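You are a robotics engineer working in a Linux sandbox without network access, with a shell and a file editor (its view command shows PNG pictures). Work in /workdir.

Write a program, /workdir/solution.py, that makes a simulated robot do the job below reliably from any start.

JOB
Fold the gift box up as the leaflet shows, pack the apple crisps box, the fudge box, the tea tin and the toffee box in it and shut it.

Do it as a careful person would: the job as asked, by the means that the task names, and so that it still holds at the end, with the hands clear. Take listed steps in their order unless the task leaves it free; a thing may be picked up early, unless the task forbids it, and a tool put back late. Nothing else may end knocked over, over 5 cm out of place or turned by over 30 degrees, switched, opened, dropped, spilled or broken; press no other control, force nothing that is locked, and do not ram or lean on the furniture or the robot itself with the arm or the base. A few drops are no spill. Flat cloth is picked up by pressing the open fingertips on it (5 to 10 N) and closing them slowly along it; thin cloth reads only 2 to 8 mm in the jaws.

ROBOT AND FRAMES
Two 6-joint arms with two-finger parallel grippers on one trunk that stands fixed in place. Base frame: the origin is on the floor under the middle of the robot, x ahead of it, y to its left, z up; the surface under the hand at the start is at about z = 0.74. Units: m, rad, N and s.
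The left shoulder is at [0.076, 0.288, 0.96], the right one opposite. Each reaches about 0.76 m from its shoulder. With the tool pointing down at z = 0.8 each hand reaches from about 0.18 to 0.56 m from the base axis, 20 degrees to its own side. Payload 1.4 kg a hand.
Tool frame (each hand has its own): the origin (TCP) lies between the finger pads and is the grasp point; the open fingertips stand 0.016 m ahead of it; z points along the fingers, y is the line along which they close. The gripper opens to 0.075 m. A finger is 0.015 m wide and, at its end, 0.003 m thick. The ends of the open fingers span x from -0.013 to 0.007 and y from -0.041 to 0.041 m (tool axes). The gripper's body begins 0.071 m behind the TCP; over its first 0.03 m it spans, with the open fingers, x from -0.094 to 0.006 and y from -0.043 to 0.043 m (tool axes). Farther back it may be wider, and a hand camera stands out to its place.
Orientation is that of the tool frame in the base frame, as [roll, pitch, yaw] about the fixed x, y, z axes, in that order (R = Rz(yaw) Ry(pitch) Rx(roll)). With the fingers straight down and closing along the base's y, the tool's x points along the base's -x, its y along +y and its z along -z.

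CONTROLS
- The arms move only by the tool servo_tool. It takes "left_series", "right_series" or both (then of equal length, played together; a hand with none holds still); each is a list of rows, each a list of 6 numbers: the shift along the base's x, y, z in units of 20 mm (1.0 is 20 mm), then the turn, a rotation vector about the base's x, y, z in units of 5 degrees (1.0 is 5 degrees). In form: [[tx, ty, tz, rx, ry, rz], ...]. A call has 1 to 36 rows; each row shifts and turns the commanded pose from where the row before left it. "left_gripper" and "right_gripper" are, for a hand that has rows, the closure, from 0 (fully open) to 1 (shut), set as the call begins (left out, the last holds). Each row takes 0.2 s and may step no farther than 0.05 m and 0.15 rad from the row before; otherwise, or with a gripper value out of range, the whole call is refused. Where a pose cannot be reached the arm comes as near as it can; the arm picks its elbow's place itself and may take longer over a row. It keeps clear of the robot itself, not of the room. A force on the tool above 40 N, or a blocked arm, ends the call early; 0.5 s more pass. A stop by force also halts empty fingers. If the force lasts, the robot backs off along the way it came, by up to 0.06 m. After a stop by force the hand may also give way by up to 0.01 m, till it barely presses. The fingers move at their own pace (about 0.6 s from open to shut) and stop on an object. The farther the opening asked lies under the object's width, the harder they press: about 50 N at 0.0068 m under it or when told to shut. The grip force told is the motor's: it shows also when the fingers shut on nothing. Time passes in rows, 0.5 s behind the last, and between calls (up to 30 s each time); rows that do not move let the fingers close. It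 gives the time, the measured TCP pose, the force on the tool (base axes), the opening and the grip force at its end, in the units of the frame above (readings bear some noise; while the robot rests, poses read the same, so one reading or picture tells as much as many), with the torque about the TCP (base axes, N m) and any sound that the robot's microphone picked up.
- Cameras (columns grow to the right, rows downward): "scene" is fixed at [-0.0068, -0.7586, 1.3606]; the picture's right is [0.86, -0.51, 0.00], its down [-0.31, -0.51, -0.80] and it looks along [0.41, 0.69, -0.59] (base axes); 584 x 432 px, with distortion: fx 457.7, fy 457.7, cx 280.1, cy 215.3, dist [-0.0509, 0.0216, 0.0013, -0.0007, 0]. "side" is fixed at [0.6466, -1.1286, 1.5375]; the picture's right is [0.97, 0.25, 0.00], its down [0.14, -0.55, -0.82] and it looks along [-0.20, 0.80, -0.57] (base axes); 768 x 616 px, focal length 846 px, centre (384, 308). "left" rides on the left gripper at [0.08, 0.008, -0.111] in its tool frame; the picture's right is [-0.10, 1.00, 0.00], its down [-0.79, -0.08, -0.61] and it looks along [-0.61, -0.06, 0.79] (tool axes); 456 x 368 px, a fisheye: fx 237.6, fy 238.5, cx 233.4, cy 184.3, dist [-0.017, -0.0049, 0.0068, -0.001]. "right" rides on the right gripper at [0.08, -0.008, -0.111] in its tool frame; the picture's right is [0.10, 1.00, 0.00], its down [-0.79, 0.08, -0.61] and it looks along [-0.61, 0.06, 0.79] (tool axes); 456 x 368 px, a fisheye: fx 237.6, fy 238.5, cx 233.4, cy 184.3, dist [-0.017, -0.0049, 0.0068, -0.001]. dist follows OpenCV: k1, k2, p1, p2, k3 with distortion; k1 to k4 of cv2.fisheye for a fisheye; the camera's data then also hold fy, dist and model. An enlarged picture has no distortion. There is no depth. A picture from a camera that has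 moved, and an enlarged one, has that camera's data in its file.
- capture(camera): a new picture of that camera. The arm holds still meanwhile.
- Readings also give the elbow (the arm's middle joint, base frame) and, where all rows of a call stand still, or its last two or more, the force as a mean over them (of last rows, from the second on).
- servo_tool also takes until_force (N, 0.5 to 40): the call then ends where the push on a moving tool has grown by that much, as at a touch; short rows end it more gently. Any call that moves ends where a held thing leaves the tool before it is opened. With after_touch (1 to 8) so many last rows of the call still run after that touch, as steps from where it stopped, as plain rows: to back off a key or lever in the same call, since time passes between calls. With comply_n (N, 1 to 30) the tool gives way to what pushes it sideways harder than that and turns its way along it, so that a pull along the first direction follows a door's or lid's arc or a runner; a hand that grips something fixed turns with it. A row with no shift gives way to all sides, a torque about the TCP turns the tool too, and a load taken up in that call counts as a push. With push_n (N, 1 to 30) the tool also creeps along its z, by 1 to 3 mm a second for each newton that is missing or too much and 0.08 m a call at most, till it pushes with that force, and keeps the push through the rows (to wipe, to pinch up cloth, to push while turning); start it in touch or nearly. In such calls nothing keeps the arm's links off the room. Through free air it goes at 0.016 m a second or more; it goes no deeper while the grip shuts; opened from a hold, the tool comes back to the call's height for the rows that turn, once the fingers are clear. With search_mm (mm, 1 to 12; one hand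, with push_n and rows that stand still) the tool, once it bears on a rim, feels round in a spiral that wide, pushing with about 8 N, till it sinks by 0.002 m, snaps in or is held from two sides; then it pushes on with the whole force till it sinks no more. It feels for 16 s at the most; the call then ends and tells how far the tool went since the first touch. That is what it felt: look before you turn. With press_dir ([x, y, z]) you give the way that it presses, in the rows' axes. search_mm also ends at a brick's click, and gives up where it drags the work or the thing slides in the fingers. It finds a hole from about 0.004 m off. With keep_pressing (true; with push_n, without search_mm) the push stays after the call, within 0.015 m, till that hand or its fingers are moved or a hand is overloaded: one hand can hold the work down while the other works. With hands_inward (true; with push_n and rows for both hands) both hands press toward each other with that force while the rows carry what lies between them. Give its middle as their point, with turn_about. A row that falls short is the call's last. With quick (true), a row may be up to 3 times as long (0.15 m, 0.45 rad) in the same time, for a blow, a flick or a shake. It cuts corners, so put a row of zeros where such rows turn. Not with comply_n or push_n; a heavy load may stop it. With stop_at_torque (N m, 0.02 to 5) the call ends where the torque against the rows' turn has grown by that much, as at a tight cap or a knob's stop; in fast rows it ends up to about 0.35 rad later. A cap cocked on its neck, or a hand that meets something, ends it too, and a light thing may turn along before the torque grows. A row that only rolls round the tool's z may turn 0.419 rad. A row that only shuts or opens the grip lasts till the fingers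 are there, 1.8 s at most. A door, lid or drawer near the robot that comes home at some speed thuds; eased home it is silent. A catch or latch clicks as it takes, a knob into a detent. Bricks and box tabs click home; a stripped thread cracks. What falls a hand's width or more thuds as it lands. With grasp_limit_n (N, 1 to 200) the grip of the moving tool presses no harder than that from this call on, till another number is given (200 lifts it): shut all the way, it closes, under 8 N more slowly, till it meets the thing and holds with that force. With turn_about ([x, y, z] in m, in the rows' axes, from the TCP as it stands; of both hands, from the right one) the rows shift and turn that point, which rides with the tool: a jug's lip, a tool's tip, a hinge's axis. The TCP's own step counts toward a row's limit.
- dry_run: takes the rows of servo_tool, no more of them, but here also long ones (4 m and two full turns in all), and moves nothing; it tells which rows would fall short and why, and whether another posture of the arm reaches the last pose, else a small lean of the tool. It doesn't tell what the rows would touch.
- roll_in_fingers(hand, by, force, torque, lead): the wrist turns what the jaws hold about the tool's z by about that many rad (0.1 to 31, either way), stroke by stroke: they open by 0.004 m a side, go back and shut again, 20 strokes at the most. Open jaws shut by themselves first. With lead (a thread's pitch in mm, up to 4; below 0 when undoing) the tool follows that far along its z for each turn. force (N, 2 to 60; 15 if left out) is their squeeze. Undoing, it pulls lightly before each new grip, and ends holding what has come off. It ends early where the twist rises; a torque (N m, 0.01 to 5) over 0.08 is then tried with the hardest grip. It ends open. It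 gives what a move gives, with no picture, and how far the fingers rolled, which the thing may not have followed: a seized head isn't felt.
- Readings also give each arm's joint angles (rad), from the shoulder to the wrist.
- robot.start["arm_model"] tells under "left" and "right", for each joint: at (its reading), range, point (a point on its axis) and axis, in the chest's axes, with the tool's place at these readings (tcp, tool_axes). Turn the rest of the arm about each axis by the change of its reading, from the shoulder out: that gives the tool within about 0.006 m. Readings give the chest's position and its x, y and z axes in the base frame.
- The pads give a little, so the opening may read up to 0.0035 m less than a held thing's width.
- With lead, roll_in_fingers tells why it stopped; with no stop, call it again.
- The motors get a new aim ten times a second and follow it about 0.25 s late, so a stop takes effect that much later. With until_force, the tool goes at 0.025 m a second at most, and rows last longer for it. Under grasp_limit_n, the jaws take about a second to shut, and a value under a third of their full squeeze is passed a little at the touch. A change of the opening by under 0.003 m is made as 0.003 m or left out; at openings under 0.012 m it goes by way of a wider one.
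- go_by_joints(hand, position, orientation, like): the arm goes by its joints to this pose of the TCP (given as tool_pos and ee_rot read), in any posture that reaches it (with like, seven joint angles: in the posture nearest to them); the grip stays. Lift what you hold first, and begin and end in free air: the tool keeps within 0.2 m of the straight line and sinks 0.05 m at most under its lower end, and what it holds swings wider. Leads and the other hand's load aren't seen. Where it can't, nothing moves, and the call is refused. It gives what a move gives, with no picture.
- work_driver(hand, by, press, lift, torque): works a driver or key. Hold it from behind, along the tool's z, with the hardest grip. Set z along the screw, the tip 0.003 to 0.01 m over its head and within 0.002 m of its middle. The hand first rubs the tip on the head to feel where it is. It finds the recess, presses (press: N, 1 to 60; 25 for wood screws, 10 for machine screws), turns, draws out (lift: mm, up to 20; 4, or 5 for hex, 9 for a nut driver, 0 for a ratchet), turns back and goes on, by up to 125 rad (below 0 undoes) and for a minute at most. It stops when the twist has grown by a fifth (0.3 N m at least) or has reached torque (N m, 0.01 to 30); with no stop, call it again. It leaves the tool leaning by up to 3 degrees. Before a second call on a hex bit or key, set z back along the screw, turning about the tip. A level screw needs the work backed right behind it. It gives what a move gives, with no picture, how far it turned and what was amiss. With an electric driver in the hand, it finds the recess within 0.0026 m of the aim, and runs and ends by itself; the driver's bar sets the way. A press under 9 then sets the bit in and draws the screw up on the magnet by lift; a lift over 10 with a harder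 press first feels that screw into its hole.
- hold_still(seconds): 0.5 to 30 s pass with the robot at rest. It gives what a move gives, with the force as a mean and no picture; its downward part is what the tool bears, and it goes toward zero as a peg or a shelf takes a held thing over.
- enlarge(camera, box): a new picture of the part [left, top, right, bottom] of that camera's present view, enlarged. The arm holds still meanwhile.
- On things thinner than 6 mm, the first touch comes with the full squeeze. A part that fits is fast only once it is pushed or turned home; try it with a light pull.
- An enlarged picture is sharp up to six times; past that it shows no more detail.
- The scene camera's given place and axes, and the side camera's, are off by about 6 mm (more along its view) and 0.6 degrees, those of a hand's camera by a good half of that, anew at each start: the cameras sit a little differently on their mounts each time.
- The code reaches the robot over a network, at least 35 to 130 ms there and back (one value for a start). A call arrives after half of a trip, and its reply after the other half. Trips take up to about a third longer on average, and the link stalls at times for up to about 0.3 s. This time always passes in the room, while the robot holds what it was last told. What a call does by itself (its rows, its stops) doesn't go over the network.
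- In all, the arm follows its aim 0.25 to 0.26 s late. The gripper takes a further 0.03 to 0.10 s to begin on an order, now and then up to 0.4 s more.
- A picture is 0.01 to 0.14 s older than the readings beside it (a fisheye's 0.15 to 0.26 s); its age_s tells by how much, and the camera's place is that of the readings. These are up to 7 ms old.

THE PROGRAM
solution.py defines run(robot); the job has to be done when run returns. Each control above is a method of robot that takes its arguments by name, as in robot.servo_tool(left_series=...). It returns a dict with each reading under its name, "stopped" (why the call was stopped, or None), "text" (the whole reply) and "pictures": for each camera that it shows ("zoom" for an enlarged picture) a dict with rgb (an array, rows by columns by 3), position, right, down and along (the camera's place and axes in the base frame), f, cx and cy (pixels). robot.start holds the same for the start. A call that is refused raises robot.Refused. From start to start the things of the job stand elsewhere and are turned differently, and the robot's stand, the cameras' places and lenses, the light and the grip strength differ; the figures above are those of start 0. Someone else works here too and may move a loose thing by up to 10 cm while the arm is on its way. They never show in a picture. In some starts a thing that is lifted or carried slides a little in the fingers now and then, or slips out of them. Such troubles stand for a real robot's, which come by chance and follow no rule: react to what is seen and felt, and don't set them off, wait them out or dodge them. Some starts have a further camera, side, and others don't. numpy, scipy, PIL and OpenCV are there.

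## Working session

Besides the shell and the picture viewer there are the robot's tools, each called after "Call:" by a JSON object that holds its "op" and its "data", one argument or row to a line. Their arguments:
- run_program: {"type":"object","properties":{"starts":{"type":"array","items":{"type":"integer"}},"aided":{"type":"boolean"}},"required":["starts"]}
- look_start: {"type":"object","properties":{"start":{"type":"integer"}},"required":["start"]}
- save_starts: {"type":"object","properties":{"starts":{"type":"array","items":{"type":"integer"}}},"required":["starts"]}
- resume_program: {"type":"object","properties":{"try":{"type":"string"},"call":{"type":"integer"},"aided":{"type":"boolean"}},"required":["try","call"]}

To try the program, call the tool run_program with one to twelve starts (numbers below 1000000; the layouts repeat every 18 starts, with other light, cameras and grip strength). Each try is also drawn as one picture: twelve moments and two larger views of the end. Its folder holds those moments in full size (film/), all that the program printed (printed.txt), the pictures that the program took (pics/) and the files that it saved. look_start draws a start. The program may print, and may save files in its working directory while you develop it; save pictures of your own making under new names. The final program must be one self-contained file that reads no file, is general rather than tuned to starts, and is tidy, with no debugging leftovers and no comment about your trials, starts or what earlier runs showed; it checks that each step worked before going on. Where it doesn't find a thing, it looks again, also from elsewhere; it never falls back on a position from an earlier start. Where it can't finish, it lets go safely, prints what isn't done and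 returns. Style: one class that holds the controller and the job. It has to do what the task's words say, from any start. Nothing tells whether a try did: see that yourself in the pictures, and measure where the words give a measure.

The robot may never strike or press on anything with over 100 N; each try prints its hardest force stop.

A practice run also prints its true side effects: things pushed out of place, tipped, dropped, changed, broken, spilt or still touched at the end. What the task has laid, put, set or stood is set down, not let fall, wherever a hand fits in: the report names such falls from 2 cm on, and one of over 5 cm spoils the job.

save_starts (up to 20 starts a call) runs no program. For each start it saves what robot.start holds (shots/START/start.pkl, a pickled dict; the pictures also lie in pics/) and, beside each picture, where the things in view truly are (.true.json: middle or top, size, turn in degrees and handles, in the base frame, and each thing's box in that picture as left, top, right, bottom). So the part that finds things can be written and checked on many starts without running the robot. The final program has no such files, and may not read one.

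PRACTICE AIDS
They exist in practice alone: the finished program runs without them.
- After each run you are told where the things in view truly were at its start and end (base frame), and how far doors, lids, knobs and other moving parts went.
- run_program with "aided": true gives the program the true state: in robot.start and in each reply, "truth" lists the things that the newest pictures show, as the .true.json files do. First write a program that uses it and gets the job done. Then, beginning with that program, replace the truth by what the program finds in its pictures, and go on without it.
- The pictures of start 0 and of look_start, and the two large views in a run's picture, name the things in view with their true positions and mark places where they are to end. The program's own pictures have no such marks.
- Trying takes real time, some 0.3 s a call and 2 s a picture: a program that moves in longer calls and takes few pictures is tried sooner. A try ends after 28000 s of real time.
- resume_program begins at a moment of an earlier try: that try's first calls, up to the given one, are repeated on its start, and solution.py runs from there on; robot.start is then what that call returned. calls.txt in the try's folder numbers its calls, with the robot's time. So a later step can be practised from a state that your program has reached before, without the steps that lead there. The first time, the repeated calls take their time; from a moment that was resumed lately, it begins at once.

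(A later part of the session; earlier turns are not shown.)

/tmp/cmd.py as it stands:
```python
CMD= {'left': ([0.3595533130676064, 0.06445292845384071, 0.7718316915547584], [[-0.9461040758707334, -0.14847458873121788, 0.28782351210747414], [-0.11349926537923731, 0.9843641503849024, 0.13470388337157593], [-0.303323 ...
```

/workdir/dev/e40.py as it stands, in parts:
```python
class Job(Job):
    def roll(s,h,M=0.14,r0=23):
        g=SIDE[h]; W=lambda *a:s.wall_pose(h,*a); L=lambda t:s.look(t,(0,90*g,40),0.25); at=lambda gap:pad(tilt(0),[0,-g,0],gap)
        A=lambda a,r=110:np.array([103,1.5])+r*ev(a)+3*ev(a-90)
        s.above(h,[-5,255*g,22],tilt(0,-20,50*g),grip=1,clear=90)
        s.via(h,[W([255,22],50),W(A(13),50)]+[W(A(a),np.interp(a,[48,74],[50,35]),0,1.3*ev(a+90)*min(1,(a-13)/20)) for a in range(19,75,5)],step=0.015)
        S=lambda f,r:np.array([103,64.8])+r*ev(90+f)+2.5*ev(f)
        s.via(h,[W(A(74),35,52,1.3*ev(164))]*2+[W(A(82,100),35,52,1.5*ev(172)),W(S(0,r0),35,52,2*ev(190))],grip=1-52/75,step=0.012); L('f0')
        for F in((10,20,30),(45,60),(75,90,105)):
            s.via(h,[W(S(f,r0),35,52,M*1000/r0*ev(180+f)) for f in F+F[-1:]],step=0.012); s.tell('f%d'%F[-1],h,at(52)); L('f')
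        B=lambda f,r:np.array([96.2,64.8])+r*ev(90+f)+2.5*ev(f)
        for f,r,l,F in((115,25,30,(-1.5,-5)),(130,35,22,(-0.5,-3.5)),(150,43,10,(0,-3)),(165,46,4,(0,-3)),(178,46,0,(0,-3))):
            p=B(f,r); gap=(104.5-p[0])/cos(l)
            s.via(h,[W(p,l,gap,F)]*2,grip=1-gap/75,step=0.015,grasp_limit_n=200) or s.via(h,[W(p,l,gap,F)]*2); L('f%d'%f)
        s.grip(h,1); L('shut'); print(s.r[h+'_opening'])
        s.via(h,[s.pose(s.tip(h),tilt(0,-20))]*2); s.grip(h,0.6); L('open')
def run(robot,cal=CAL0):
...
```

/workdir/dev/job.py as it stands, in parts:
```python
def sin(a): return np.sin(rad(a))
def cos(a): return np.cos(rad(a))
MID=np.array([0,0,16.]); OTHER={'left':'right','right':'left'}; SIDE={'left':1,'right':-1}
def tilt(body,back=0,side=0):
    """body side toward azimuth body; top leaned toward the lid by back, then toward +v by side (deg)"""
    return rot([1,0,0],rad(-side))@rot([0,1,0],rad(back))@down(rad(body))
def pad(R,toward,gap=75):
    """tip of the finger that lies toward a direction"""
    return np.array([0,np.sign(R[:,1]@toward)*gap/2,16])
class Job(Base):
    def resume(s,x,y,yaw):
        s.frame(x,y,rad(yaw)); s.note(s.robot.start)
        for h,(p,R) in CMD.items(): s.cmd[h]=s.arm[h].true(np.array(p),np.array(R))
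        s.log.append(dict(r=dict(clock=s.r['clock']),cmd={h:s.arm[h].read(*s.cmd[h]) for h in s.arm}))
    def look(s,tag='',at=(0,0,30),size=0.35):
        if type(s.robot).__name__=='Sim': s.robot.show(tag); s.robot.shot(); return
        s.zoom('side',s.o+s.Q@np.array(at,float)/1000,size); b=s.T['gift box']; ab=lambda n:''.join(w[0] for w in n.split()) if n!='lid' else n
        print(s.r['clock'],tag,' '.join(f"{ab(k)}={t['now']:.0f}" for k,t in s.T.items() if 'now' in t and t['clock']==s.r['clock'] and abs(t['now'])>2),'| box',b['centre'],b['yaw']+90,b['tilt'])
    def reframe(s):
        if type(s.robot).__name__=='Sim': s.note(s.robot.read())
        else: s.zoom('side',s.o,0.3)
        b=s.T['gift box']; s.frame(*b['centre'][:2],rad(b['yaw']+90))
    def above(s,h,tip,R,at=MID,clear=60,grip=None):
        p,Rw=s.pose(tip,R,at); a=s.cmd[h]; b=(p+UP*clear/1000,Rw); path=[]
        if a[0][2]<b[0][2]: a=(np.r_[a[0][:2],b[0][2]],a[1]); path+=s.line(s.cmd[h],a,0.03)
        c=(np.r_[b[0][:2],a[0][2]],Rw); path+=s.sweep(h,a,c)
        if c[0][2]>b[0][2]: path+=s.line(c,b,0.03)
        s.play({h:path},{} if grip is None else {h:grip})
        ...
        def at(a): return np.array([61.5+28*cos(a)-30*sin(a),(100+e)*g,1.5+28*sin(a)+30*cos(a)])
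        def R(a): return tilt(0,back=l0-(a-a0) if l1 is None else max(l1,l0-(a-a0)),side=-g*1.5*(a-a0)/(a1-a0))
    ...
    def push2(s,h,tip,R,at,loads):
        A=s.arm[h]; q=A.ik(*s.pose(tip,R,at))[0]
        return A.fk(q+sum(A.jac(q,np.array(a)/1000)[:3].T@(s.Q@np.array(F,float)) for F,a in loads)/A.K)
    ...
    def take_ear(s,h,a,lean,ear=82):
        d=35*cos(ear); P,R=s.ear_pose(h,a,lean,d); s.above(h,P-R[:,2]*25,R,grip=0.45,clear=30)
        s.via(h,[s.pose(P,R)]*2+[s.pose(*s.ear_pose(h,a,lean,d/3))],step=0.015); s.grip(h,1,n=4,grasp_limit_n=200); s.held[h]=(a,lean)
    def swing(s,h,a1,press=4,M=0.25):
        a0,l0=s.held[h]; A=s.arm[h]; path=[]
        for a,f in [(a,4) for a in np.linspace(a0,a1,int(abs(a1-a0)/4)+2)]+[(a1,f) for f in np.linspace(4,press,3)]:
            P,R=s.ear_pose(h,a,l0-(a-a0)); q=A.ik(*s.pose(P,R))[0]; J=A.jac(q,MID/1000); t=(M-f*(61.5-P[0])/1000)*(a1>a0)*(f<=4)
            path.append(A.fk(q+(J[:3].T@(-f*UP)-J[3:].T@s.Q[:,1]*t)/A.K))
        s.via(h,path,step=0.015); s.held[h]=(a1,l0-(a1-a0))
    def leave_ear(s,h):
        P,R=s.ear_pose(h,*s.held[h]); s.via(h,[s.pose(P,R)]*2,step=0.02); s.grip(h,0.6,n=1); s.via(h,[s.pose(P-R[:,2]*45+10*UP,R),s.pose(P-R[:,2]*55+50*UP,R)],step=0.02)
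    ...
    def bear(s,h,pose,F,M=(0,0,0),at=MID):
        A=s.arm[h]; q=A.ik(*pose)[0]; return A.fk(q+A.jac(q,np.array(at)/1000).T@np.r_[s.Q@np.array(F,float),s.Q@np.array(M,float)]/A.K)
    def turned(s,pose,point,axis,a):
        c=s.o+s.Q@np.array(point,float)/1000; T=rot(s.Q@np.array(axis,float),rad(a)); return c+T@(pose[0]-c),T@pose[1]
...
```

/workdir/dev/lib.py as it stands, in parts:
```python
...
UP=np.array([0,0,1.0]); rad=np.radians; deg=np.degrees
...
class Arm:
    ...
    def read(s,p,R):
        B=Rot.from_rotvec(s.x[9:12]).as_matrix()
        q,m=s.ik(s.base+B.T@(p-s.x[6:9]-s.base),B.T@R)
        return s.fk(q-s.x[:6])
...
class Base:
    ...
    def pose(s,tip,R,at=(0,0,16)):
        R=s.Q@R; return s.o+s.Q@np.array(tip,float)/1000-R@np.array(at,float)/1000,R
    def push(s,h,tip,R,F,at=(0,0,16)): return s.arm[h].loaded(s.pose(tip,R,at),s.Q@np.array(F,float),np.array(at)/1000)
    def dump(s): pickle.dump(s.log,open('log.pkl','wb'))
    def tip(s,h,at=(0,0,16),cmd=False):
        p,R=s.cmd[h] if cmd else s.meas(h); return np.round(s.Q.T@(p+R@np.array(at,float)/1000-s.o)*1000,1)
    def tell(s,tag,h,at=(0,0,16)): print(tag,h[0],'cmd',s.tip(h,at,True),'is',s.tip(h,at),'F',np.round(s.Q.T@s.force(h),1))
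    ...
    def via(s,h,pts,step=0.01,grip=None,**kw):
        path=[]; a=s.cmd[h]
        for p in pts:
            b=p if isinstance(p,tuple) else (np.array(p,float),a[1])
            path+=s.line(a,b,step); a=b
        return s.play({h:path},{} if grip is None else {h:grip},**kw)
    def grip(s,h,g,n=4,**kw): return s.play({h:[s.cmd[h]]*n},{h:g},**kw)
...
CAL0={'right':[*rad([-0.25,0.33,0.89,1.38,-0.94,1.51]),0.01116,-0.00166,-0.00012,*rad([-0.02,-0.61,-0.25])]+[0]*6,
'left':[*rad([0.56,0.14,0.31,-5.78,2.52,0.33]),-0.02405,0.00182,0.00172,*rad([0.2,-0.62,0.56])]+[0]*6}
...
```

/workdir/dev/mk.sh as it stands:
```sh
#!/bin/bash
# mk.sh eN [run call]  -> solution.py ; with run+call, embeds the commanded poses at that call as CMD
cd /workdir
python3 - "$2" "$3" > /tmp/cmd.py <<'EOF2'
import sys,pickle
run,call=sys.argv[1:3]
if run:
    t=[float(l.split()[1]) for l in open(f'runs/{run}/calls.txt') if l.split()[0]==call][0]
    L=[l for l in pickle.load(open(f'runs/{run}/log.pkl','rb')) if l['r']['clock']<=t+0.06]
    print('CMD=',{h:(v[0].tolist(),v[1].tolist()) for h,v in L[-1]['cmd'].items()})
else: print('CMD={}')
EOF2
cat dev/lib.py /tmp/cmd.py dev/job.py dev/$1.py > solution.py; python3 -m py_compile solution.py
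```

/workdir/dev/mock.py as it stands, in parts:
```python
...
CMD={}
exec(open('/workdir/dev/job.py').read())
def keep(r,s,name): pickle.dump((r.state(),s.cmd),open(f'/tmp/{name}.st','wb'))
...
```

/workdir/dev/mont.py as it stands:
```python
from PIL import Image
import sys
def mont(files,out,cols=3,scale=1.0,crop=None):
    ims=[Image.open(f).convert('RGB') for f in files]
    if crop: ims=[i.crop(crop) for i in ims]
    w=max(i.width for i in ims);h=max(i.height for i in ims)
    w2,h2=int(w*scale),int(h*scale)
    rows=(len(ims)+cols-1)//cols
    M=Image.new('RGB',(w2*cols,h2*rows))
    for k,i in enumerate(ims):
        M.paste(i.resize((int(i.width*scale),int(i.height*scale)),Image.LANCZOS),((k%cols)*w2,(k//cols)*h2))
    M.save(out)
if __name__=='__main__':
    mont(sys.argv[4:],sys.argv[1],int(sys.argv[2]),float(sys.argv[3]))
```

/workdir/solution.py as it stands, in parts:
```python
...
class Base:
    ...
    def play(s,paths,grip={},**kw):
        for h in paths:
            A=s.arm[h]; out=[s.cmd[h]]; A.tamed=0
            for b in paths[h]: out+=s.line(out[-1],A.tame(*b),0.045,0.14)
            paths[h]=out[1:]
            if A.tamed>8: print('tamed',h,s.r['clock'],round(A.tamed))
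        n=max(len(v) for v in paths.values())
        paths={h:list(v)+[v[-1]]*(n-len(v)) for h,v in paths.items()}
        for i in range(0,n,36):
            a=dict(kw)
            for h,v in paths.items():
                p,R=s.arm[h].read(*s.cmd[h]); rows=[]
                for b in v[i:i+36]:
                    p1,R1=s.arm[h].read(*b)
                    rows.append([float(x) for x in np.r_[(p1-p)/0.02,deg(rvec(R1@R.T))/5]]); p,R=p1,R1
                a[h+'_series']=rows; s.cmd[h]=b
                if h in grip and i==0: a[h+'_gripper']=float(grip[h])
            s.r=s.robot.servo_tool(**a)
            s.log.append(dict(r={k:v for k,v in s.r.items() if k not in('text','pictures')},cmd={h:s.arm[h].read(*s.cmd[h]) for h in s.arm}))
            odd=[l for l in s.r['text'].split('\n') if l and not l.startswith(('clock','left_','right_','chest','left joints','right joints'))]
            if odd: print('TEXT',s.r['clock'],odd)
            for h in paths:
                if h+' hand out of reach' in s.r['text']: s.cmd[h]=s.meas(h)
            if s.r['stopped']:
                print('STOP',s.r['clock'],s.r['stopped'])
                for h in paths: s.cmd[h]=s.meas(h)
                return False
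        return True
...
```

```bash
cd /workdir && cat runs/046_start0/printed.txt | cut -c1-170; echo; cat runs/036_start0/printed.txt | cut -c1-170; tail -32 runs/046_start0/calls.txt | tr '\n' ';' | sed 's/servo_tool/s/g'; tail -12 runs/046_start0/solution.py | cut -c1-260
```

```text
probe [   7.2 -100.3   24.3] 0.0
probe [   4.9 -100.6   23.3] 0.0008
probe [   3.8 -101.    22.9] 0.0016
probe [   3.1 -100.2   23.1] 0.0016
probe [   0.1 -100.8   22.8] 0.002
ready r cmd [  -2.5 -103.    24. ] is [  -2.6 -102.7   22.9] F [ 0.3  0.9 -1.6]
light r cmd [  -2.5 -100.    24. ] is [  -2.9 -101.3   23.3] F [ 0.4 -0.5  0.3]
21.2
slid r cmd [ -27.2 -108.2    1.8] is [  -3.6 -101.5   21.3] F [-1.  -0.5 10.9]
slid r cmd [ -38.9 -111.7   -9.7] is [  -3.6 -101.9   20.1] F [-4.  -0.9 16.5]
slid r cmd [ -46.4 -114.1  -18.4] is [  -3.9 -102.    18.9] F [-9.6 -1.6 24. ]
slid r cmd [ -50.  -115.3  -23.4] is [  -2.4 -101.9   12.6] F [-3.7 -0.1 21.7]
397.2 seated lbe=89 low=25 lfe=71 rfe=89 rbe=88 | box [0.379, -0.044, 0.741] 9.0 0
[0.358, -0.15, 0.775]
401.3 alone lbe=89 lfe=71 rfe=89 rbe=88 fw=84 | box [0.379, -0.044, 0.742] 9.0 0

342.7 open rbe=89 rfe=79 lfe=70 lbe=87 | box [0.381, -0.045, 0.742] 9.0 0
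     0.0484 0.0 [  7.8 103.5  27.8] [-0.8  1.9  0.9]
347.1 light rbe=89 rfe=79 lfe=86 lbe=86 | box [0.381, -0.045, 0.742] 9.0 0
     0.0028 12.0 [  8.4 104.1  27.2] [-0.5  1.   0.2]
349.2 down8 rbe=89 rfe=79 lfe=92 lbe=92 | box [0.381, -0.045, 0.741] 9.0 0
     0.0028 12.9 [  7.3 100.9  24.5] [-1.5  1.1  9.6]
tamed left 349.2 10
351.1 down14 rbe=90 rfe=79 lfe=83 lbe=84 | box [0.379, -0.046, 0.741] 10.0 0
     0.0036 7.7 [ -0.7 109.1   4.5] [ 1.  -0.5  9.8]
tamed left 351.1 14
353.0 down20 rbe=90 rfe=79 lfe=83 lbe=84 | box [0.379, -0.046, 0.741] 10.0 0
     0.0036 8.7 [ -0.6 111.2   4. ] [-1.4  0.9 20.2]
tamed left 354.2 10
355.6 tight rbe=90 rfe=79 lfe=83 lbe=84 | box [0.379, -0.046, 0.741] 10.0 0
     0.0028 50.5 [  0.4 107.5   4.3] [ 1.9  1.2 16.9]
sync0 r cmd [ -93.  -273.8  174. ] is [ -93.9 -274.1  171.6] F [-3.2  0.7 -1.1]
sync1 r cmd [ -93.  -273.8  174. ] is [ -93.8 -274.7  173.7] F [-4.2  1.4 -1. ]
363.5 alone rbe=86 bw=90 fw=92 lfe=83 lbe=84 llw=-2 | box [0.379, -0.047, 0.741] 10.0 0
     0.0028 50.4 [  0.2 107.3   4.4] [ 1.   1.5 16.6]
218 365.5 s enlarge;219 365.6 s enlarge;220 368.8 s s;221 370.1 s s;222 372.1 s s;223 373.1 s s;224 374.3 s s;225 375.3 s s;226 376.5 s s;227 377.4 s s;228 378.6 s s;229 379.6 s s;230 380.6 s s;231 381.6 s s;232 382.8 s s;233 383.8 s s;234 386.9 s s;235 388.4 s s;236 389.9 s s;237 391.3 s s;238 392.5 s s;239 393.5 s s;240 395.0 s s;241 396.0 s s;242 397.2 s s;243 397.2 s capture;244 397.3 s enlarge;245 398.5 s s;246 399.5 s s;247 401.3 s s;248 401.4 s enlarge;249 401.4 s enlarge;            u-=2
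        edge=s.tip(h)[0]; s.via(h,[s.pose(P(u-1.5,d=3),R)]*2,grip=0.62); s.tell('ready',h); s.swing(o,92,7)
        s.via(h,[s.pose(P(u-1.5),R)]*3,grip=1,grasp_limit_n=N); s.grip(h,1,n=2); s.tell('light',h); print(s.r[h+'_grip_force']); u=s.tip(h)[0]
        for t,f in((0.2,9),(0.5,12),(0.8,14),(1,15)):
            s.via(h,[s.push(h,P(u+5*t,Z-14*t),R,[1.5,0,-f])]*2,step=0.012); s.tell('slid',h)
            if s.tip(h)[2]<9: break
        s.grip(h,1,n=2,grasp_limit_n=200); s.via(h,[s.push(h,s.tip(h)*[1,0,1]+[0,100*g,0],R,[0,0,-10])]*2); s.look('seated'); print(s.T[h+' front ear']['centre'])
def run(robot,cal=CAL0):
    s=Job(robot,cal); s.resume(.379,-.045,9); s.held={'left':(86,-33)}
    s.swing('left',58,5); s.clamp('right'); s.leave_ear('left'); s.look('alone'); s.reframe(); s.dump()
    if max(s.T[k]['centre'][2] for k in('right back ear','right front ear'))>0.7735: return
    s.roll('left',seat=False); s.dump(); s.via('left',[s.pose(s.tip('left'),tilt(0,-20))]*2); s.grip('left',0.6); s.look('open'); s.dump()
```

```bash
cd /workdir
python3 - <<'E'
t=open('/workdir/dev/e40.py').read(); i=t.index('def run')
body=t[:i].replace("""        for f,r,l,F in((115,25,30,(-1.5,-5)),(130,35,22,(-0.5,-3.5)),(150,43,10,(0,-3)),(165,46,4,(0,-3)),(178,46,0,(0,-3))):""","""        for f,r,l,F in((115,25,30,(-1.5,-5)),(130,35,22,(-0.5,-3.5)),(150,43,10,(0,-3)),(165,46,4,(0,-3))):""")
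body=body[:body.index("        s.grip(h,1); L('shut')")]+"""    def home(s,h):
        g=SIDE[h]; L=lambda t:s.look(t,(0,90*g,40),0.25); palm=np.array([6,0,-67.]); R=tilt(0,back=-38); P=np.array([22,99.5*g,17.])
        s.via(h,[s.pose(P,R)]*2); s.tell('lean',h); s.grip(h,1,n=5,grasp_limit_n=7); L('light'); print(s.r[h+'_opening'],s.r[h+'_grip_force'])
        Q=P+R@(palm-MID)
        for f,z in((5,69),(11,68),(17,67),(22,66)):
            s.via(h,[s.push(h,[Q[0],Q[1],z],R,[1,0,-f],palm)]*3); s.tell('press',h); s.tell('palm',h,palm); L(f); print(s.r[h+'_opening'],s.r[h+'_grip_force'])
            if 'click' in s.r['text']: break
        s.via(h,[s.pose(P,R)]*3); s.grip(h,0.6); L('open')
"""
open('/workdir/dev/job.py','a').write(body)
open('/workdir/dev/e43.py','w').write('''def run(robot,cal=CAL0):
    s=Job(robot,cal); s.resume(.379,-.045,9); s.held={'left':(92,-39)}; h='right'; g=-1; R=tilt(0,back=-30); P=lambda u,z:np.array([u,g*100,z])
    s.via(h,[s.pose(P(-2,24),R)]*3,grip=1,grasp_limit_n=10); s.grip(h,1,n=2); s.tell('light',h); print(s.r[h+'_grip_force'])
    for t,f in((0.2,6),(0.4,8),(0.6,9),(0.8,10),(1,10),(1,12)):
        s.via(h,[s.push(h,P(-2+8*t,24-18*t),R,[2,0,-f])]*2,step=0.012); s.tell('slid',h)
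        if s.tip(h)[2]<7: break
    s.grip(h,1,n=2,grasp_limit_n=200); s.via(h,[s.push(h,s.tip(h)*[1,0,1]+[0,100*g,0],R,[0,0,-10])]*2)
    s.leave_ear('left'); s.look('alone'); s.reframe(); s.dump(); print([s.T[k]['centre'] for k in('right back ear','right front ear')])
    if max(s.T[k]['centre'][2] for k in('right back ear','right front ear'))>0.7725: return
    s.roll('left'); s.dump(); s.home('left'); s.dump()
''')
E
bash dev/mk.sh e43 046_start0 234
```

```text
(no output)
```

Call:
{"op": "resume_program", "data": {
  "try": "046_start0",
  "call": 234,
  "aided": true
}}

```text
start 0: the program ran to its end; ended at 402 s after 15 calls; force stops 0; side effects: gift box right front ear is still touched; gift box right back ear is still touched; picture: runs/055_start0/film.png
truly, at the start (base frame, m): gift box middle [0.342, -0.112, 0.741], turned -74.0 degrees; apple crisps box middle [0.467, 0.264, 0.755], turned 56.0 degrees; gift box inside top [0.346, -0.111, 0.743], turned -74.0 degrees; fudge box middle [0.469, 0.147, 0.753], turned 85.0 degrees; tea tin middle [0.338, -0.477, 0.756], turned -158.0 degrees; toffee box middle [0.572, -0.274, 0.752], turned 176.0 degrees; gift box left wall top middle [0.296, 0.052, 0.741], turned to 0.0 degrees (shut 90.0, open 0.0); gift box left inner wall middle [0.287, 0.085, 0.741], turned to 0.0 degrees (shut 90.0, open 0.0); gift box left outer wall middle [0.306, 0.018, 0.741], turned to 0.0 degrees (shut 90.0, open 0.0); gift box left back ear middle [0.396, 0.036, 0.741], turned to 0.0 degrees (shut 90.0, open 0.0); gift box left front ear middle [0.219, -0.014, 0.741], turned to -0.0 degrees (shut 90.0, open 0.0); gift box right front ear middle [0.287, -0.259, 0.741], turned to -0.0 degrees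 (shut 90.0, open 0.0); gift box right outer wall middle [0.378, -0.242, 0.741], turned to 0.0 degrees (shut 90.0, open 0.0); gift box left lid wing middle [0.489, 0.049, 0.741], turned to 0.0 degrees (shut 90.0, open 0.0); gift box right wall top middle [0.387, -0.275, 0.741], turned to 0.0 degrees (shut 90.0, open 0.0); gift box back wall middle [0.431, -0.087, 0.741], turned to -0.0 degrees (shut 90.0, open 0.0)
truly, at the end (base frame, m): gift box middle [0.379, -0.044, 0.742], turned -81.0 degrees; apple crisps box middle [0.467, 0.264, 0.755], turned 56.0 degrees; gift box inside top [0.383, -0.044, 0.743], turned -81.0 degrees; fudge box middle [0.469, 0.147, 0.753], turned 85.0 degrees; tea tin middle [0.338, -0.477, 0.756], turned -158.0 degrees; toffee box middle [0.572, -0.274, 0.752], turned 176.0 degrees; gift box right front ear middle [0.358, -0.15, 0.775], turned to 89.1 degrees (shut 90.0, open 0.0); gift box right outer wall middle [0.401, -0.178, 0.742], turned to 0.3 degrees (shut 90.0, open 0.0); gift box right back ear middle [0.428, -0.138, 0.771], turned to 88.7 degrees (shut 90.0, open 0.0); gift box right wall top middle [0.407, -0.212, 0.742], turned to 0.9 degrees (shut 90.0, open 0.0); gift box left lid wing middle [0.417, 0.079, 0.865], turned to 0.0 degrees (shut 90.0, open 0.0); gift box left front ear middle [0.322, 0.057, 0.775], turned to 70.6 degrees (shut 90.0, open 0.0); gift box right inner wall middle [0.412, -0.246, 0.743], turned to 0.0 degrees (shut 90.0, open 0.0); gift box front wall middle [0.314, -0.055, 0.772], turned to 82.3 degrees (shut 90.0, open 0.0); gift box left back ear middle [0.395, 0.06, 0.771], turned to 89.4 degrees (shut 90.0, open 0.0); gift box left wall top middle [0.353, 0.115, 0.773], turned to 1.3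 degrees (shut 90.0, open 0.0)
truly, parts that move: gift box left wall top turns from 90 (shut) to 0 (open) degrees: 0 at the start, 0 to 6.6 on the way, 1.3 at the end; gift box left inner wall turns from 90 (shut) to 0 (open) degrees: 0 at the start, 0 to 5.8 on the way, 1.3 at the end; gift box left outer wall turns from 90 (shut) to 0 (open) degrees: 0 at the start, 0 to 88.4 on the way, 28.3 at the end; gift box left back ear turns from 90 (shut) to 0 (open) degrees: 0 at the start, 0 to 164.6 on the way, 89.4 at the end; gift box left front ear turns from 90 (shut) to 0 (open) degrees: -0 at the start, -54.5 to 133.2 on the way, 70.6 at the end; gift box right front ear turns from 90 (shut) to 0 (open) degrees: -0 at the start, -54.5 to 150.3 on the way, 89.1 at the end; gift box right outer wall turns from 90 (shut) to 0 (open) degrees: 0 at the start, 0 to 7.3 on the way, 0.3 at the end; gift box left lid wing turns from 90 (shut) to 0 (open) degrees: 0 at the start, 0 to 0 on the way, 0 at the end
light r cmd [  -2. -100.   24.] is [  -2.2 -101.1   23.5] F [ 0.7 -0.5 -0.1]
11.9
slid r cmd [  -8.6 -104.    10.8] is [  -2.1 -101.5   22.2] F [-3.3 -0.4  7.9]
slid r cmd [ -15.6 -106.3    1.7] is [  -1.4 -102.5   20.3] F [-4.9 -0.7 10.9]
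slid r cmd [ -18.3 -107.4   -4.6] is [  -0.  -102.5   15.7] F [-2.8 -0.6 12.1]
slid r cmd [ -21.2 -108.5  -10.8] is [   1.5 -102.1   10.2] F [-3.2  0.1  9.4]
slid r cmd [ -19.6 -108.5  -14.3] is [   2.9 -102.4    6.2] F [-3.1 -0.1 11.7]
401.7 alone lbe=89 rfe=89 rbe=89 lfe=71 fw=82 | box [0.379, -0.044, 0.742] 9.0 0
[[0.428, -0.138, 0.771], [0.358, -0.15, 0.775]]
```

```bash
cd /workdir
cat >> dev/job.py <<'E'
    def tuck_ear(s,h,a0=-45,e=38,z=42,lean=15):
        g=SIDE[h]; R=tilt(90*g,side=lean*g); at=lambda gap:pad(R,[1,0,0],gap)+[7,0,0]
        W=lambda a,gap,f=1.2:s.push(h,[-63+e*sin(a)-4*cos(a)*(a<90),g*(100+e*cos(a)),z],R,f*np.array([cos(a),-g*sin(a),0])*(a<125),at(gap))
        P=s.Q.T@(W(a0,45,0)[0]-s.o)*1000; s.above(h,P,R,at=np.zeros(3),grip=0.4,clear=45)
        s.via(h,[W(a0,45,0)]*2+[W(a,45) for a in np.arange(a0+10,106,10)],step=0.015); s.look('swept')
        s.via(h,[W(120,34),W(130,34)],grip=1-34/75); s.look('130')
        s.via(h,[W(150,18),W(178,3),W(178,3)],grip=1,grasp_limit_n=200); s.look('shut'); print(s.r[h+'_opening'])
        p,Q=W(130,34,0); s.via(h,[(p,Q),(p+0.02*UP,Q),(p+0.05*UP,Q)],grip=1-34/75,step=0.015); s.look('free')
    def press_ears(s,h,lean=20):
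        g=SIDE[h]; R=lambda t:tilt(90*g,back=t,side=lean*g); A=pad(R(0),[-1,0,0],77.5); B=pad(R(0),[1,0,0],77.5); P=lambda u,z=61.5:np.array([u,102*g,z])
        s.above(h,P(-60,66),R(-5),A,grip=0,clear=25)
        s.via(h,[s.push(h,P(-60,64),R(-5),[0,0,-4],A)]*2+[s.push(h,P(u),R(-5),[1.5,0,-5],A) for u in(-53,-46,-39,-39)],step=0.015); s.tell('dragged',h,A); s.look('dragged')
        s.via(h,[s.push2(h,P(-39)-[0,2*g,0],R(0),A,[([0,0,-8*f],A),([0,0,-11*f],B)]) for f in(0.6,1,1)],step=0.015); s.tell('A',h,A); s.tell('B',h,B); s.look('pressed')
    def leave_ears(s,h,lean=20):
        g=SIDE[h]; R=tilt(90*g,side=lean*g); s.via(h,[s.pose([0,100*g,60],R)]*2+[s.pose([-10,115*g,110],R)],step=0.02)
    def clamp(s,h,lean=-30):
        g=SIDE[h]; R=tilt(0,back=lean); P=np.array([5,100*g,18.]); s.via(h,[s.pose(s.tip(h),R)]*2,step=0.02); s.grip(h,0.7,n=1); s.via(h,[s.pose(P+[0,2*g,0],R)]*2+[s.pose(P,R)]); s.grip(h,1,n=3,grasp_limit_n=200)
        s.via(h,[s.push(h,P,R,[0,0,-8])]*2); s.tell('clamp',h); print(s.r[h+'_opening'])
E
cat > dev/e44.py <<'E'
def run(robot,cal=CAL0):
    s=Job(robot,cal); s.resume(.379,-.044,9); E=lambda:print([s.T[k]['centre'] for k in('right back ear','right front ear')])
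    s.tuck_ear('left',55); s.dump(); s.press_ears('left'); E(); s.clamp('right'); s.leave_ears('left'); s.look('alone'); E(); s.reframe(); s.dump()
    if max(s.T[k]['centre'][2] for k in('right back ear','right front ear'))>0.7725: return
    s.roll('left'); s.dump(); s.home('left'); s.dump()
E
tail -1 runs/055_start0/calls.txt;  bash dev/mk.sh e44 055_start0 $(tail -1 runs/055_start0/calls.txt | cut -d' ' -f1)
```

```text
249 402.0 s enlarge
```

Call:
{"op": "resume_program", "data": {
  "try": "055_start0",
  "call": 249,
  "aided": true
}}

```text
start 0: the program ran to its end; ended at 430 s after 23 calls; force stops 0; side effects: gift box right front ear is still touched; picture: runs/056_start0/film.png
truly, at the start (base frame, m): gift box middle [0.342, -0.112, 0.741], turned -74.0 degrees; apple crisps box middle [0.467, 0.264, 0.755], turned 56.0 degrees; gift box inside top [0.346, -0.111, 0.743], turned -74.0 degrees; fudge box middle [0.469, 0.147, 0.753], turned 85.0 degrees; tea tin middle [0.338, -0.477, 0.756], turned -158.0 degrees; toffee box middle [0.572, -0.274, 0.752], turned 176.0 degrees; gift box left wall top middle [0.296, 0.052, 0.741], turned to 0.0 degrees (shut 90.0, open 0.0); gift box left inner wall middle [0.287, 0.085, 0.741], turned to 0.0 degrees (shut 90.0, open 0.0); gift box left outer wall middle [0.306, 0.018, 0.741], turned to 0.0 degrees (shut 90.0, open 0.0); gift box left back ear middle [0.396, 0.036, 0.741], turned to 0.0 degrees (shut 90.0, open 0.0); gift box left front ear middle [0.219, -0.014, 0.741], turned to -0.0 degrees (shut 90.0, open 0.0); gift box right front ear middle [0.287, -0.259, 0.741], turned to -0.0 degrees (shut 90.0, open 0.0); gift box right outer wall middle [0.378, -0.242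, 0.741], turned to 0.0 degrees (shut 90.0, open 0.0); gift box left lid wing middle [0.489, 0.049, 0.741], turned to 0.0 degrees (shut 90.0, open 0.0); gift box right wall top middle [0.387, -0.275, 0.741], turned to 0.0 degrees (shut 90.0, open 0.0); gift box back wall middle [0.431, -0.087, 0.741], turned to -0.0 degrees (shut 90.0, open 0.0)
truly, at the end (base frame, m): gift box middle [0.389, -0.05, 0.742], turned -85.0 degrees; apple crisps box middle [0.467, 0.264, 0.755], turned 56.0 degrees; gift box inside top [0.393, -0.05, 0.743], turned -85.0 degrees; fudge box middle [0.469, 0.147, 0.753], turned 85.0 degrees; tea tin middle [0.338, -0.477, 0.756], turned -158.0 degrees; toffee box middle [0.572, -0.274, 0.752], turned 176.0 degrees; gift box right front ear middle [0.359, -0.151, 0.775], turned to 92.6 degrees (shut 90.0, open 0.0); gift box right outer wall middle [0.4, -0.185, 0.742], turned to 0.5 degrees (shut 90.0, open 0.0); gift box right back ear middle [0.461, -0.146, 0.782], turned to 85.9 degrees (shut 90.0, open 0.0); gift box right wall top middle [0.403, -0.219, 0.742], turned to 0.9 degrees (shut 90.0, open 0.0); gift box left front ear middle [0.342, 0.044, 0.775], turned to 94.2 degrees (shut 90.0, open 0.0); gift box right inner wall middle [0.406, -0.253, 0.743], turned to 0.0 degrees (shut 90.0, open 0.0); gift box front wall middle [0.323, -0.055, 0.773], turned to 82.6 degrees (shut 90.0, open 0.0); gift box left outer wall middle [0.377, 0.084, 0.748], turned to 11.0 degrees (shut 90.0, open 0.0); gift box left wall top middle [0.375, 0.118, 0.754], turned to 0.9 degrees (shut 90.0, open 0.0); gift box left back ear middle [0.444, 0.056, 0.782], turned to 87.1 degrees (shut 90.0, open 0.0)
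truly, parts that move: gift box left wall top turns from 90 (shut) to 0 (open) degrees: 0 at the start, 0 to 1.3 on the way, 0.9 at the end; gift box left inner wall turns from 90 (shut) to 0 (open) degrees: 0 at the start, 0 to 1.3 on the way, 1 at the end; gift box left outer wall turns from 90 (shut) to 0 (open) degrees: 0 at the start, 0 to 40.7 on the way, 11 at the end; gift box left back ear turns from 90 (shut) to 0 (open) degrees: 0 at the start, 0 to 89.6 on the way, 87.1 at the end; gift box left front ear turns from 90 (shut) to 0 (open) degrees: -0 at the start, -0 to 172 on the way, 94.2 at the end; gift box right front ear turns from 90 (shut) to 0 (open) degrees: -0 at the start, -0 to 93 on the way, 92.6 at the end; gift box right outer wall turns from 90 (shut) to 0 (open) degrees: 0 at the start, 0 to 0.6 on the way, 0.5 at the end; gift box left lid wing turns from 90 (shut) to 0 (open) degrees: 0 at the start, 0 to 0 on the way, 0 at the end
tamed left 402.0 13
tamed left 405.6 16
408.4 swept rfe=89 rbe=89 lfe=117 fw=82 lbe=89 low=30 | box [0.379, -0.044, 0.742] 9.0 0
tamed left 408.4 19
410.0 130 rfe=89 rbe=89 lfe=133 fw=82 lbe=89 low=30 | box [0.381, -0.044, 0.742] 9.0 0
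tamed left 410.0 21
411.9 shut rfe=89 rbe=89 lfe=172 fw=83 lbe=89 low=31 | box [0.391, -0.05, 0.742] 5.0 0
0.0072
tamed left 411.9 19
414.4 free rfe=89 rbe=89 lfe=94 fw=83 low=31 bw=92 | box [0.39, -0.05, 0.741] 5.0 0
tamed left 415.7 14
dragged l cmd [-35.5 123.4  45.2] is [-36.6 124.   46. ] F [-0.3  0.1  1. ]
418.1 dragged rfe=89 rbe=89 lfe=94 lbe=89 low=31 | box [0.39, -0.05, 0.741] 5.0 0
tamed left 418.1 10
A l cmd [-88.  172.7   9. ] is [-80.8 166.6  10.9] F [-0.3 -1.6  1.2]
B l cmd [-12.1 161.6  -2.1] is [ -4.6 155.2   2.3] F [-0.3 -1.6  1.2]
420.2 pressed rfe=89 rbe=89 lfe=94 lbe=89 | box [0.39, -0.05, 0.741] 5.0 0
[[0.432, -0.147, 0.771], [0.361, -0.153, 0.775]]
clamp r cmd [ -29.3 -109.3   -4.2] is [   0.2 -103.2   14. ] F [ 1.7 -0.3  6.7]
0.002
tamed left 427.0 10
429.4 alone rfe=93 rbe=86 lfe=94 fw=83 lbe=87 low=11 | box [0.389, -0.05, 0.742] 5.0 0
[[0.461, -0.146, 0.782], [0.359, -0.151, 0.775]]
```

```bash
cd /workdir
cat >> dev/job.py <<'E'
    def tuck_ear(s,h,a0=-45,e=38,z=46,lean=22):
        g=SIDE[h]; R=tilt(-90*g,side=lean*g); at=lambda gap:pad(R,[1,0,0],gap)+[-9,0,0]
        W=lambda a,gap,f=1.0:s.push(h,[-65+e*sin(a)-4*cos(a)*(a<90),g*(100+e*cos(a)),z],R,f*np.array([cos(a),-g*sin(a),0])*(a<125),at(gap))
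        P=s.Q.T@(W(a0,45,0)[0]-s.o)*1000; s.above(h,P,R,at=np.zeros(3),grip=0.4,clear=45)
        s.via(h,[W(a0,45,0)]*2+[W(a,45) for a in np.arange(a0+10,106,10)],step=0.015); s.look('swept')
        s.via(h,[W(120,34),W(130,34)],grip=1-34/75); s.look('130')
        s.via(h,[W(150,18),W(178,3),W(178,3)],grip=1,grasp_limit_n=200); s.look('shut'); print(s.r[h+'_opening'])
        p,Q=W(130,34,0); s.via(h,[(p,Q),(p+0.02*UP,Q),(p+0.05*UP,Q)],grip=1-34/75,step=0.015); s.look('free')
    def press_ears(s,h,lean=18):
        g=SIDE[h]; R=lambda t:tilt(-90*g,back=t,side=lean*g); A=pad(R(0),[-1,0,0],77.5); B=pad(R(0),[1,0,0],77.5); P=lambda u,z=61.5:np.array([u,100*g,z])
        s.above(h,P(-60,66),R(-5),A,grip=0,clear=25)
        s.via(h,[s.pose(P(-60,64),R(-5),A)]*2+[s.push(h,P(-60,63),R(-5),[0,0,-4],A)]+[s.push(h,P(u),R(-5),[1.5,0,-5],A) for u in(-53,-46,-39,-39)],step=0.015); s.tell('dragged',h,A); s.look('dragged')
        s.via(h,[s.push2(h,P(-39),R(0),A,[([0,0,-8*f],A),([0,0,-11*f],B)]) for f in(0.6,1,1)],step=0.015); s.tell('A',h,A); s.tell('B',h,B); s.look('pressed')
    def leave_ears(s,h,lean=18):
        g=SIDE[h]; R=tilt(-90*g,side=lean*g); s.via(h,[s.pose([0,100*g,60],R)]*2+[s.pose([-10,115*g,110],R)],step=0.02)
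E
cat > dev/e44.py <<'E'
def run(robot,cal=CAL0):
    s=Job(robot,cal); s.resume(.379,-.044,9); E=lambda:print([s.T[k]['centre'] for k in('right back ear','right front ear')])
    s.tuck_ear('left',55); s.reframe(); s.dump(); s.press_ears('left'); E(); s.clamp('right'); s.leave_ears('left'); s.look('alone'); E(); s.reframe(); s.dump()
    if max(s.T[k]['centre'][2] for k in('right back ear','right front ear'))>0.7725: return
    s.roll('left'); s.dump(); s.home('left'); s.dump()
E
bash dev/mk.sh e44 055_start0 249
```

```text
(no output)
```

Call:
{"op": "resume_program", "data": {
  "try": "055_start0",
  "call": 249,
  "aided": true
}}

```text
start 0: the program ran to its end; ended at 428 s after 24 calls; force stops 0; side effects: gift box right front ear is still touched; gift box right back ear is still touched; picture: runs/057_start0/film.png
truly, at the start (base frame, m): gift box middle [0.342, -0.112, 0.741], turned -74.0 degrees; apple crisps box middle [0.467, 0.264, 0.755], turned 56.0 degrees; gift box inside top [0.346, -0.111, 0.743], turned -74.0 degrees; fudge box middle [0.469, 0.147, 0.753], turned 85.0 degrees; tea tin middle [0.338, -0.477, 0.756], turned -158.0 degrees; toffee box middle [0.572, -0.274, 0.752], turned 176.0 degrees; gift box left wall top middle [0.296, 0.052, 0.741], turned to 0.0 degrees (shut 90.0, open 0.0); gift box left inner wall middle [0.287, 0.085, 0.741], turned to 0.0 degrees (shut 90.0, open 0.0); gift box left outer wall middle [0.306, 0.018, 0.741], turned to 0.0 degrees (shut 90.0, open 0.0); gift box left back ear middle [0.396, 0.036, 0.741], turned to 0.0 degrees (shut 90.0, open 0.0); gift box left front ear middle [0.219, -0.014, 0.741], turned to -0.0 degrees (shut 90.0, open 0.0); gift box right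 front ear middle [0.287, -0.259, 0.741], turned to -0.0 degrees (shut 90.0, open 0.0); gift box right outer wall middle [0.378, -0.242, 0.741], turned to 0.0 degrees (shut 90.0, open 0.0); gift box left lid wing middle [0.489, 0.049, 0.741], turned to 0.0 degrees (shut 90.0, open 0.0); gift box right wall top middle [0.387, -0.275, 0.741], turned to 0.0 degrees (shut 90.0, open 0.0); gift box back wall middle [0.431, -0.087, 0.741], turned to -0.0 degrees (shut 90.0, open 0.0)
truly, at the end (base frame, m): gift box middle [0.384, -0.046, 0.742], turned -83.0 degrees; apple crisps box middle [0.467, 0.264, 0.755], turned 56.0 degrees; gift box inside top [0.388, -0.045, 0.743], turned -83.0 degrees; fudge box middle [0.469, 0.147, 0.753], turned 85.0 degrees; tea tin middle [0.338, -0.477, 0.756], turned -158.0 degrees; toffee box middle [0.572, -0.274, 0.752], turned 176.0 degrees; gift box right front ear middle [0.36, -0.15, 0.774], turned to 89.6 degrees (shut 90.0, open 0.0); gift box right back ear middle [0.431, -0.141, 0.772], turned to 89.4 degrees (shut 90.0, open 0.0); gift box right outer wall middle [0.401, -0.18, 0.742], turned to 0.3 degrees (shut 90.0, open 0.0); gift box right wall top middle [0.406, -0.214, 0.742], turned to 0.9 degrees (shut 90.0, open 0.0); gift box left lid wing middle [0.433, 0.077, 0.866], turned to 0.0 degrees (shut 90.0, open 0.0); gift box left front ear middle [0.335, 0.048, 0.775], turned to 90.8 degrees (shut 90.0, open 0.0); gift box left wall top middle [0.364, 0.113, 0.776], turned to 1.2 degrees (shut 90.0, open 0.0); gift box left inner wall middle [0.361, 0.142, 0.795], turned to 1.3 degrees (shut 90.0, open 0.0); gift box left back ear middle [0.406, 0.059, 0.773], turned to 87.2 degrees (shut 90.0, open 0.0); gift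 box left outer wall middle [0.368, 0.084, 0.758], turned to 30.8 degrees (shut 90.0, open 0.0)
truly, parts that move: gift box left wall top turns from 90 (shut) to 0 (open) degrees: 0 at the start, 0 to 1.3 on the way, 1.2 at the end; gift box left inner wall turns from 90 (shut) to 0 (open) degrees: 0 at the start, 0 to 1.3 on the way, 1.3 at the end; gift box left outer wall turns from 90 (shut) to 0 (open) degrees: 0 at the start, 0 to 30.8 on the way, 30.8 at the end; gift box left back ear turns from 90 (shut) to 0 (open) degrees: 0 at the start, 0 to 89.4 on the way, 87.2 at the end; gift box left front ear turns from 90 (shut) to 0 (open) degrees: -0 at the start, -0 to 172 on the way, 90.8 at the end; gift box right front ear turns from 90 (shut) to 0 (open) degrees: -0 at the start, -0 to 89.6 on the way, 89.6 at the end; gift box right outer wall turns from 90 (shut) to 0 (open) degrees: 0 at the start, 0 to 0.3 on the way, 0.3 at the end; gift box left lid wing turns from 90 (shut) to 0 (open) degrees: 0 at the start, 0 to 0 on the way, 0 at the end
408.4 swept rfe=89 rbe=89 lfe=106 lbe=89 low=30 | box [0.379, -0.044, 0.742] 9.0 0
409.5 130 rfe=89 rbe=89 lfe=125 fw=82 lbe=89 low=30 | box [0.381, -0.044, 0.742] 9.0 0
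411.0 shut rfe=89 rbe=89 lfe=172 fw=83 lbe=89 low=31 | box [0.383, -0.046, 0.742] 8.0 0
0.0064
413.1 free rfe=89 rbe=89 lfe=91 fw=83 lbe=89 low=31 | box [0.383, -0.046, 0.741] 8.0 0
dragged l cmd [-33.9 107.2  52. ] is [-50.7 103.6  61.5] F [-3.7  0.5  5. ]
416.9 dragged rfe=89 rbe=89 lfe=91 lbe=89 low=31 | box [0.384, -0.046, 0.741] 7.0 0
TEXT 418.7 ['the left forearm leant on something, up to 12 N']
A l cmd [-76.5 140.   23.3] is [-44.7 103.7  61.9] F [-2.1  1.7 11. ]
B l cmd [  0.3 141.2  12.5] is [ 32.7 104.1  60.3] F [-2.1  1.7 11. ]
418.7 pressed rfe=89 rbe=89 lfe=99 lbe=89 low=31 | box [0.384, -0.046, 0.741] 7.0 0
[[0.43, -0.141, 0.771], [0.359, -0.15, 0.775]]
TEXT 420.2 ['the left forearm leant on something, up to 11 N']
TEXT 421.2 ['the left forearm leant on something, up to 11 N']
TEXT 425.6 ['the left forearm leant on something, up to 4 N']
clamp r cmd [ -29.2 -109.5   -4.3] is [   1.5 -100.1   15.4] F [ 1.9 -0.8  6.9]
0.0024
427.7 alone rfe=90 rbe=89 lfe=91 lbe=87 low=31 | box [0.384, -0.046, 0.742] 7.0 0
[[0.431, -0.141, 0.772], [0.36, -0.15, 0.774]]
```

```bash
cd /workdir && cat runs/057_start0/calls.txt | tail -25 | tr '\n' ';' | sed 's/servo_tool/s/g'; python3 dev/mont.py /tmp/m.png 2 0.7 $(ls runs/057_start0/pics/*zoom.png | tail -7 | sed -n '1p;4p;5p;6p')
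```

```text
249 402.0 s enlarge;250 405.6 s s;251 408.4 s s;252 408.5 s capture;253 408.5 s enlarge;254 409.5 s s;255 409.6 s enlarge;256 411.0 s s;257 411.1 s enlarge;258 413.1 s s;259 413.2 s enlarge;260 413.2 s enlarge;261 414.5 s s;262 416.9 s s;263 416.9 s enlarge;264 418.7 s s;265 418.8 s enlarge;266 420.2 s s;267 421.2 s s;268 422.6 s s;269 424.0 s s;270 425.6 s s;271 427.7 s s;272 427.8 s enlarge;273 427.9 s enlarge;
```

View /tmp/m.png

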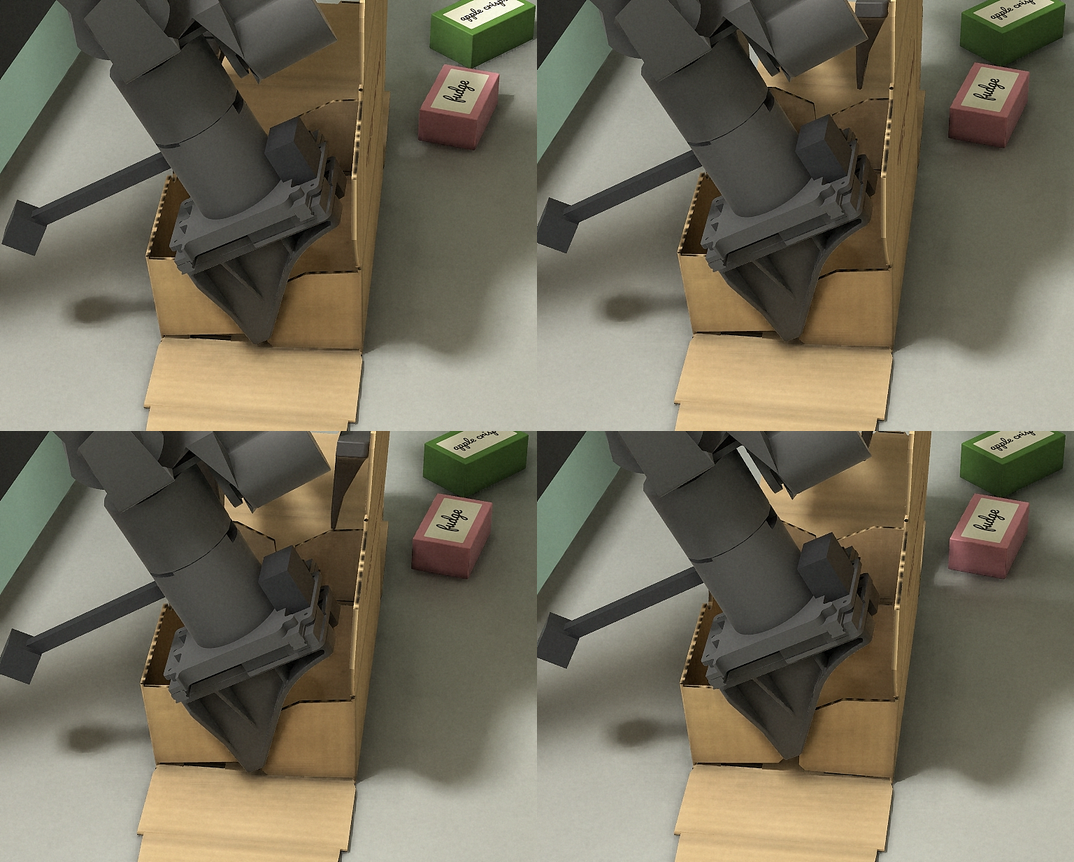

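```bash
cd /workdir
cat >> dev/job.py <<'E'
    def clamp(s,h,lean=-30,N=14):
        g=SIDE[h]; R=tilt(0,back=lean); P=np.array([-0.5,100*g,13.])
        s.via(h,[s.pose(P+[0,2*g,0],R)]*2+[s.pose(P,R)],grip=0.7); s.grip(h,1,n=5,grasp_limit_n=N)
        s.via(h,[s.push(h,P,R,[0,0,-5])]*2); s.tell('clamp',h); print(s.r[h+'_opening'],s.r[h+'_grip_force'])
    def seat_front(s,h,fw=82):
        g=SIDE[h]; R=tilt(0,back=-32); P=np.array([-61.5-32*cos(fw)+34*sin(fw),100*g,1.5+32*sin(fw)+34*cos(fw)])
        s.via(h,[s.pose(s.tip(h),tilt(0,back=-36))]*2,step=0.02); s.grip(h,0.7,n=1); s.via(h,[s.pose(P,R)]*2,step=0.012); s.grip(h,1,n=3,grasp_limit_n=200); H=s.pose(P,R); s.look('front ear')
        for a,f,M in((6,4,0.2),(92-fw,6,0.45),(94-fw,8,0.7)):
            s.via(h,[s.bear(h,s.turned(H,[-61.5,0,1.5],[0,1,0],a),[0,0,-f],[0,M,0])]*3); s.tell('turn',h); s.look(a); print([s.T[k]['centre'] for k in('right back ear','right front ear')],s.tip(OTHER[h]))
        o=OTHER[h]; s.grip(o,1,n=2,grasp_limit_n=200); s.via(o,[s.push(o,s.tip(o),tilt(0,back=-30),[0,0,-10])]*2)
        T=s.turned(H,[-61.5,0,1.5],[0,1,0],92-fw); s.via(h,[T]*2,step=0.02); s.grip(h,0.7,n=1); s.via(h,[(T[0]+0.07*UP,T[1])],step=0.02)
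E
cat > dev/e45.py <<'E'
def run(robot,cal=CAL0):
    s=Job(robot,cal); s.resume(.383,-.046,8); s.held={}; E=lambda:print([s.T[k]['centre'] for k in('right back ear','right front ear')])
    s.take_ear('left',91,-34,ear=89); s.swing('left',92,6); s.look('taken'); s.via('right',[s.pose(s.tip('right'),tilt(0,back=-30))]*2); s.clamp('right'); s.seat_front('left',82); s.look('alone'); E(); s.reframe(); s.dump()
    if max(s.T[k]['centre'][2] for k in('right back ear','right front ear'))>0.7725: return
    s.roll('left'); s.dump(); s.home('left'); s.dump()
E
bash dev/mk.sh e45 057_start0 260
```

```text
(no output)
```

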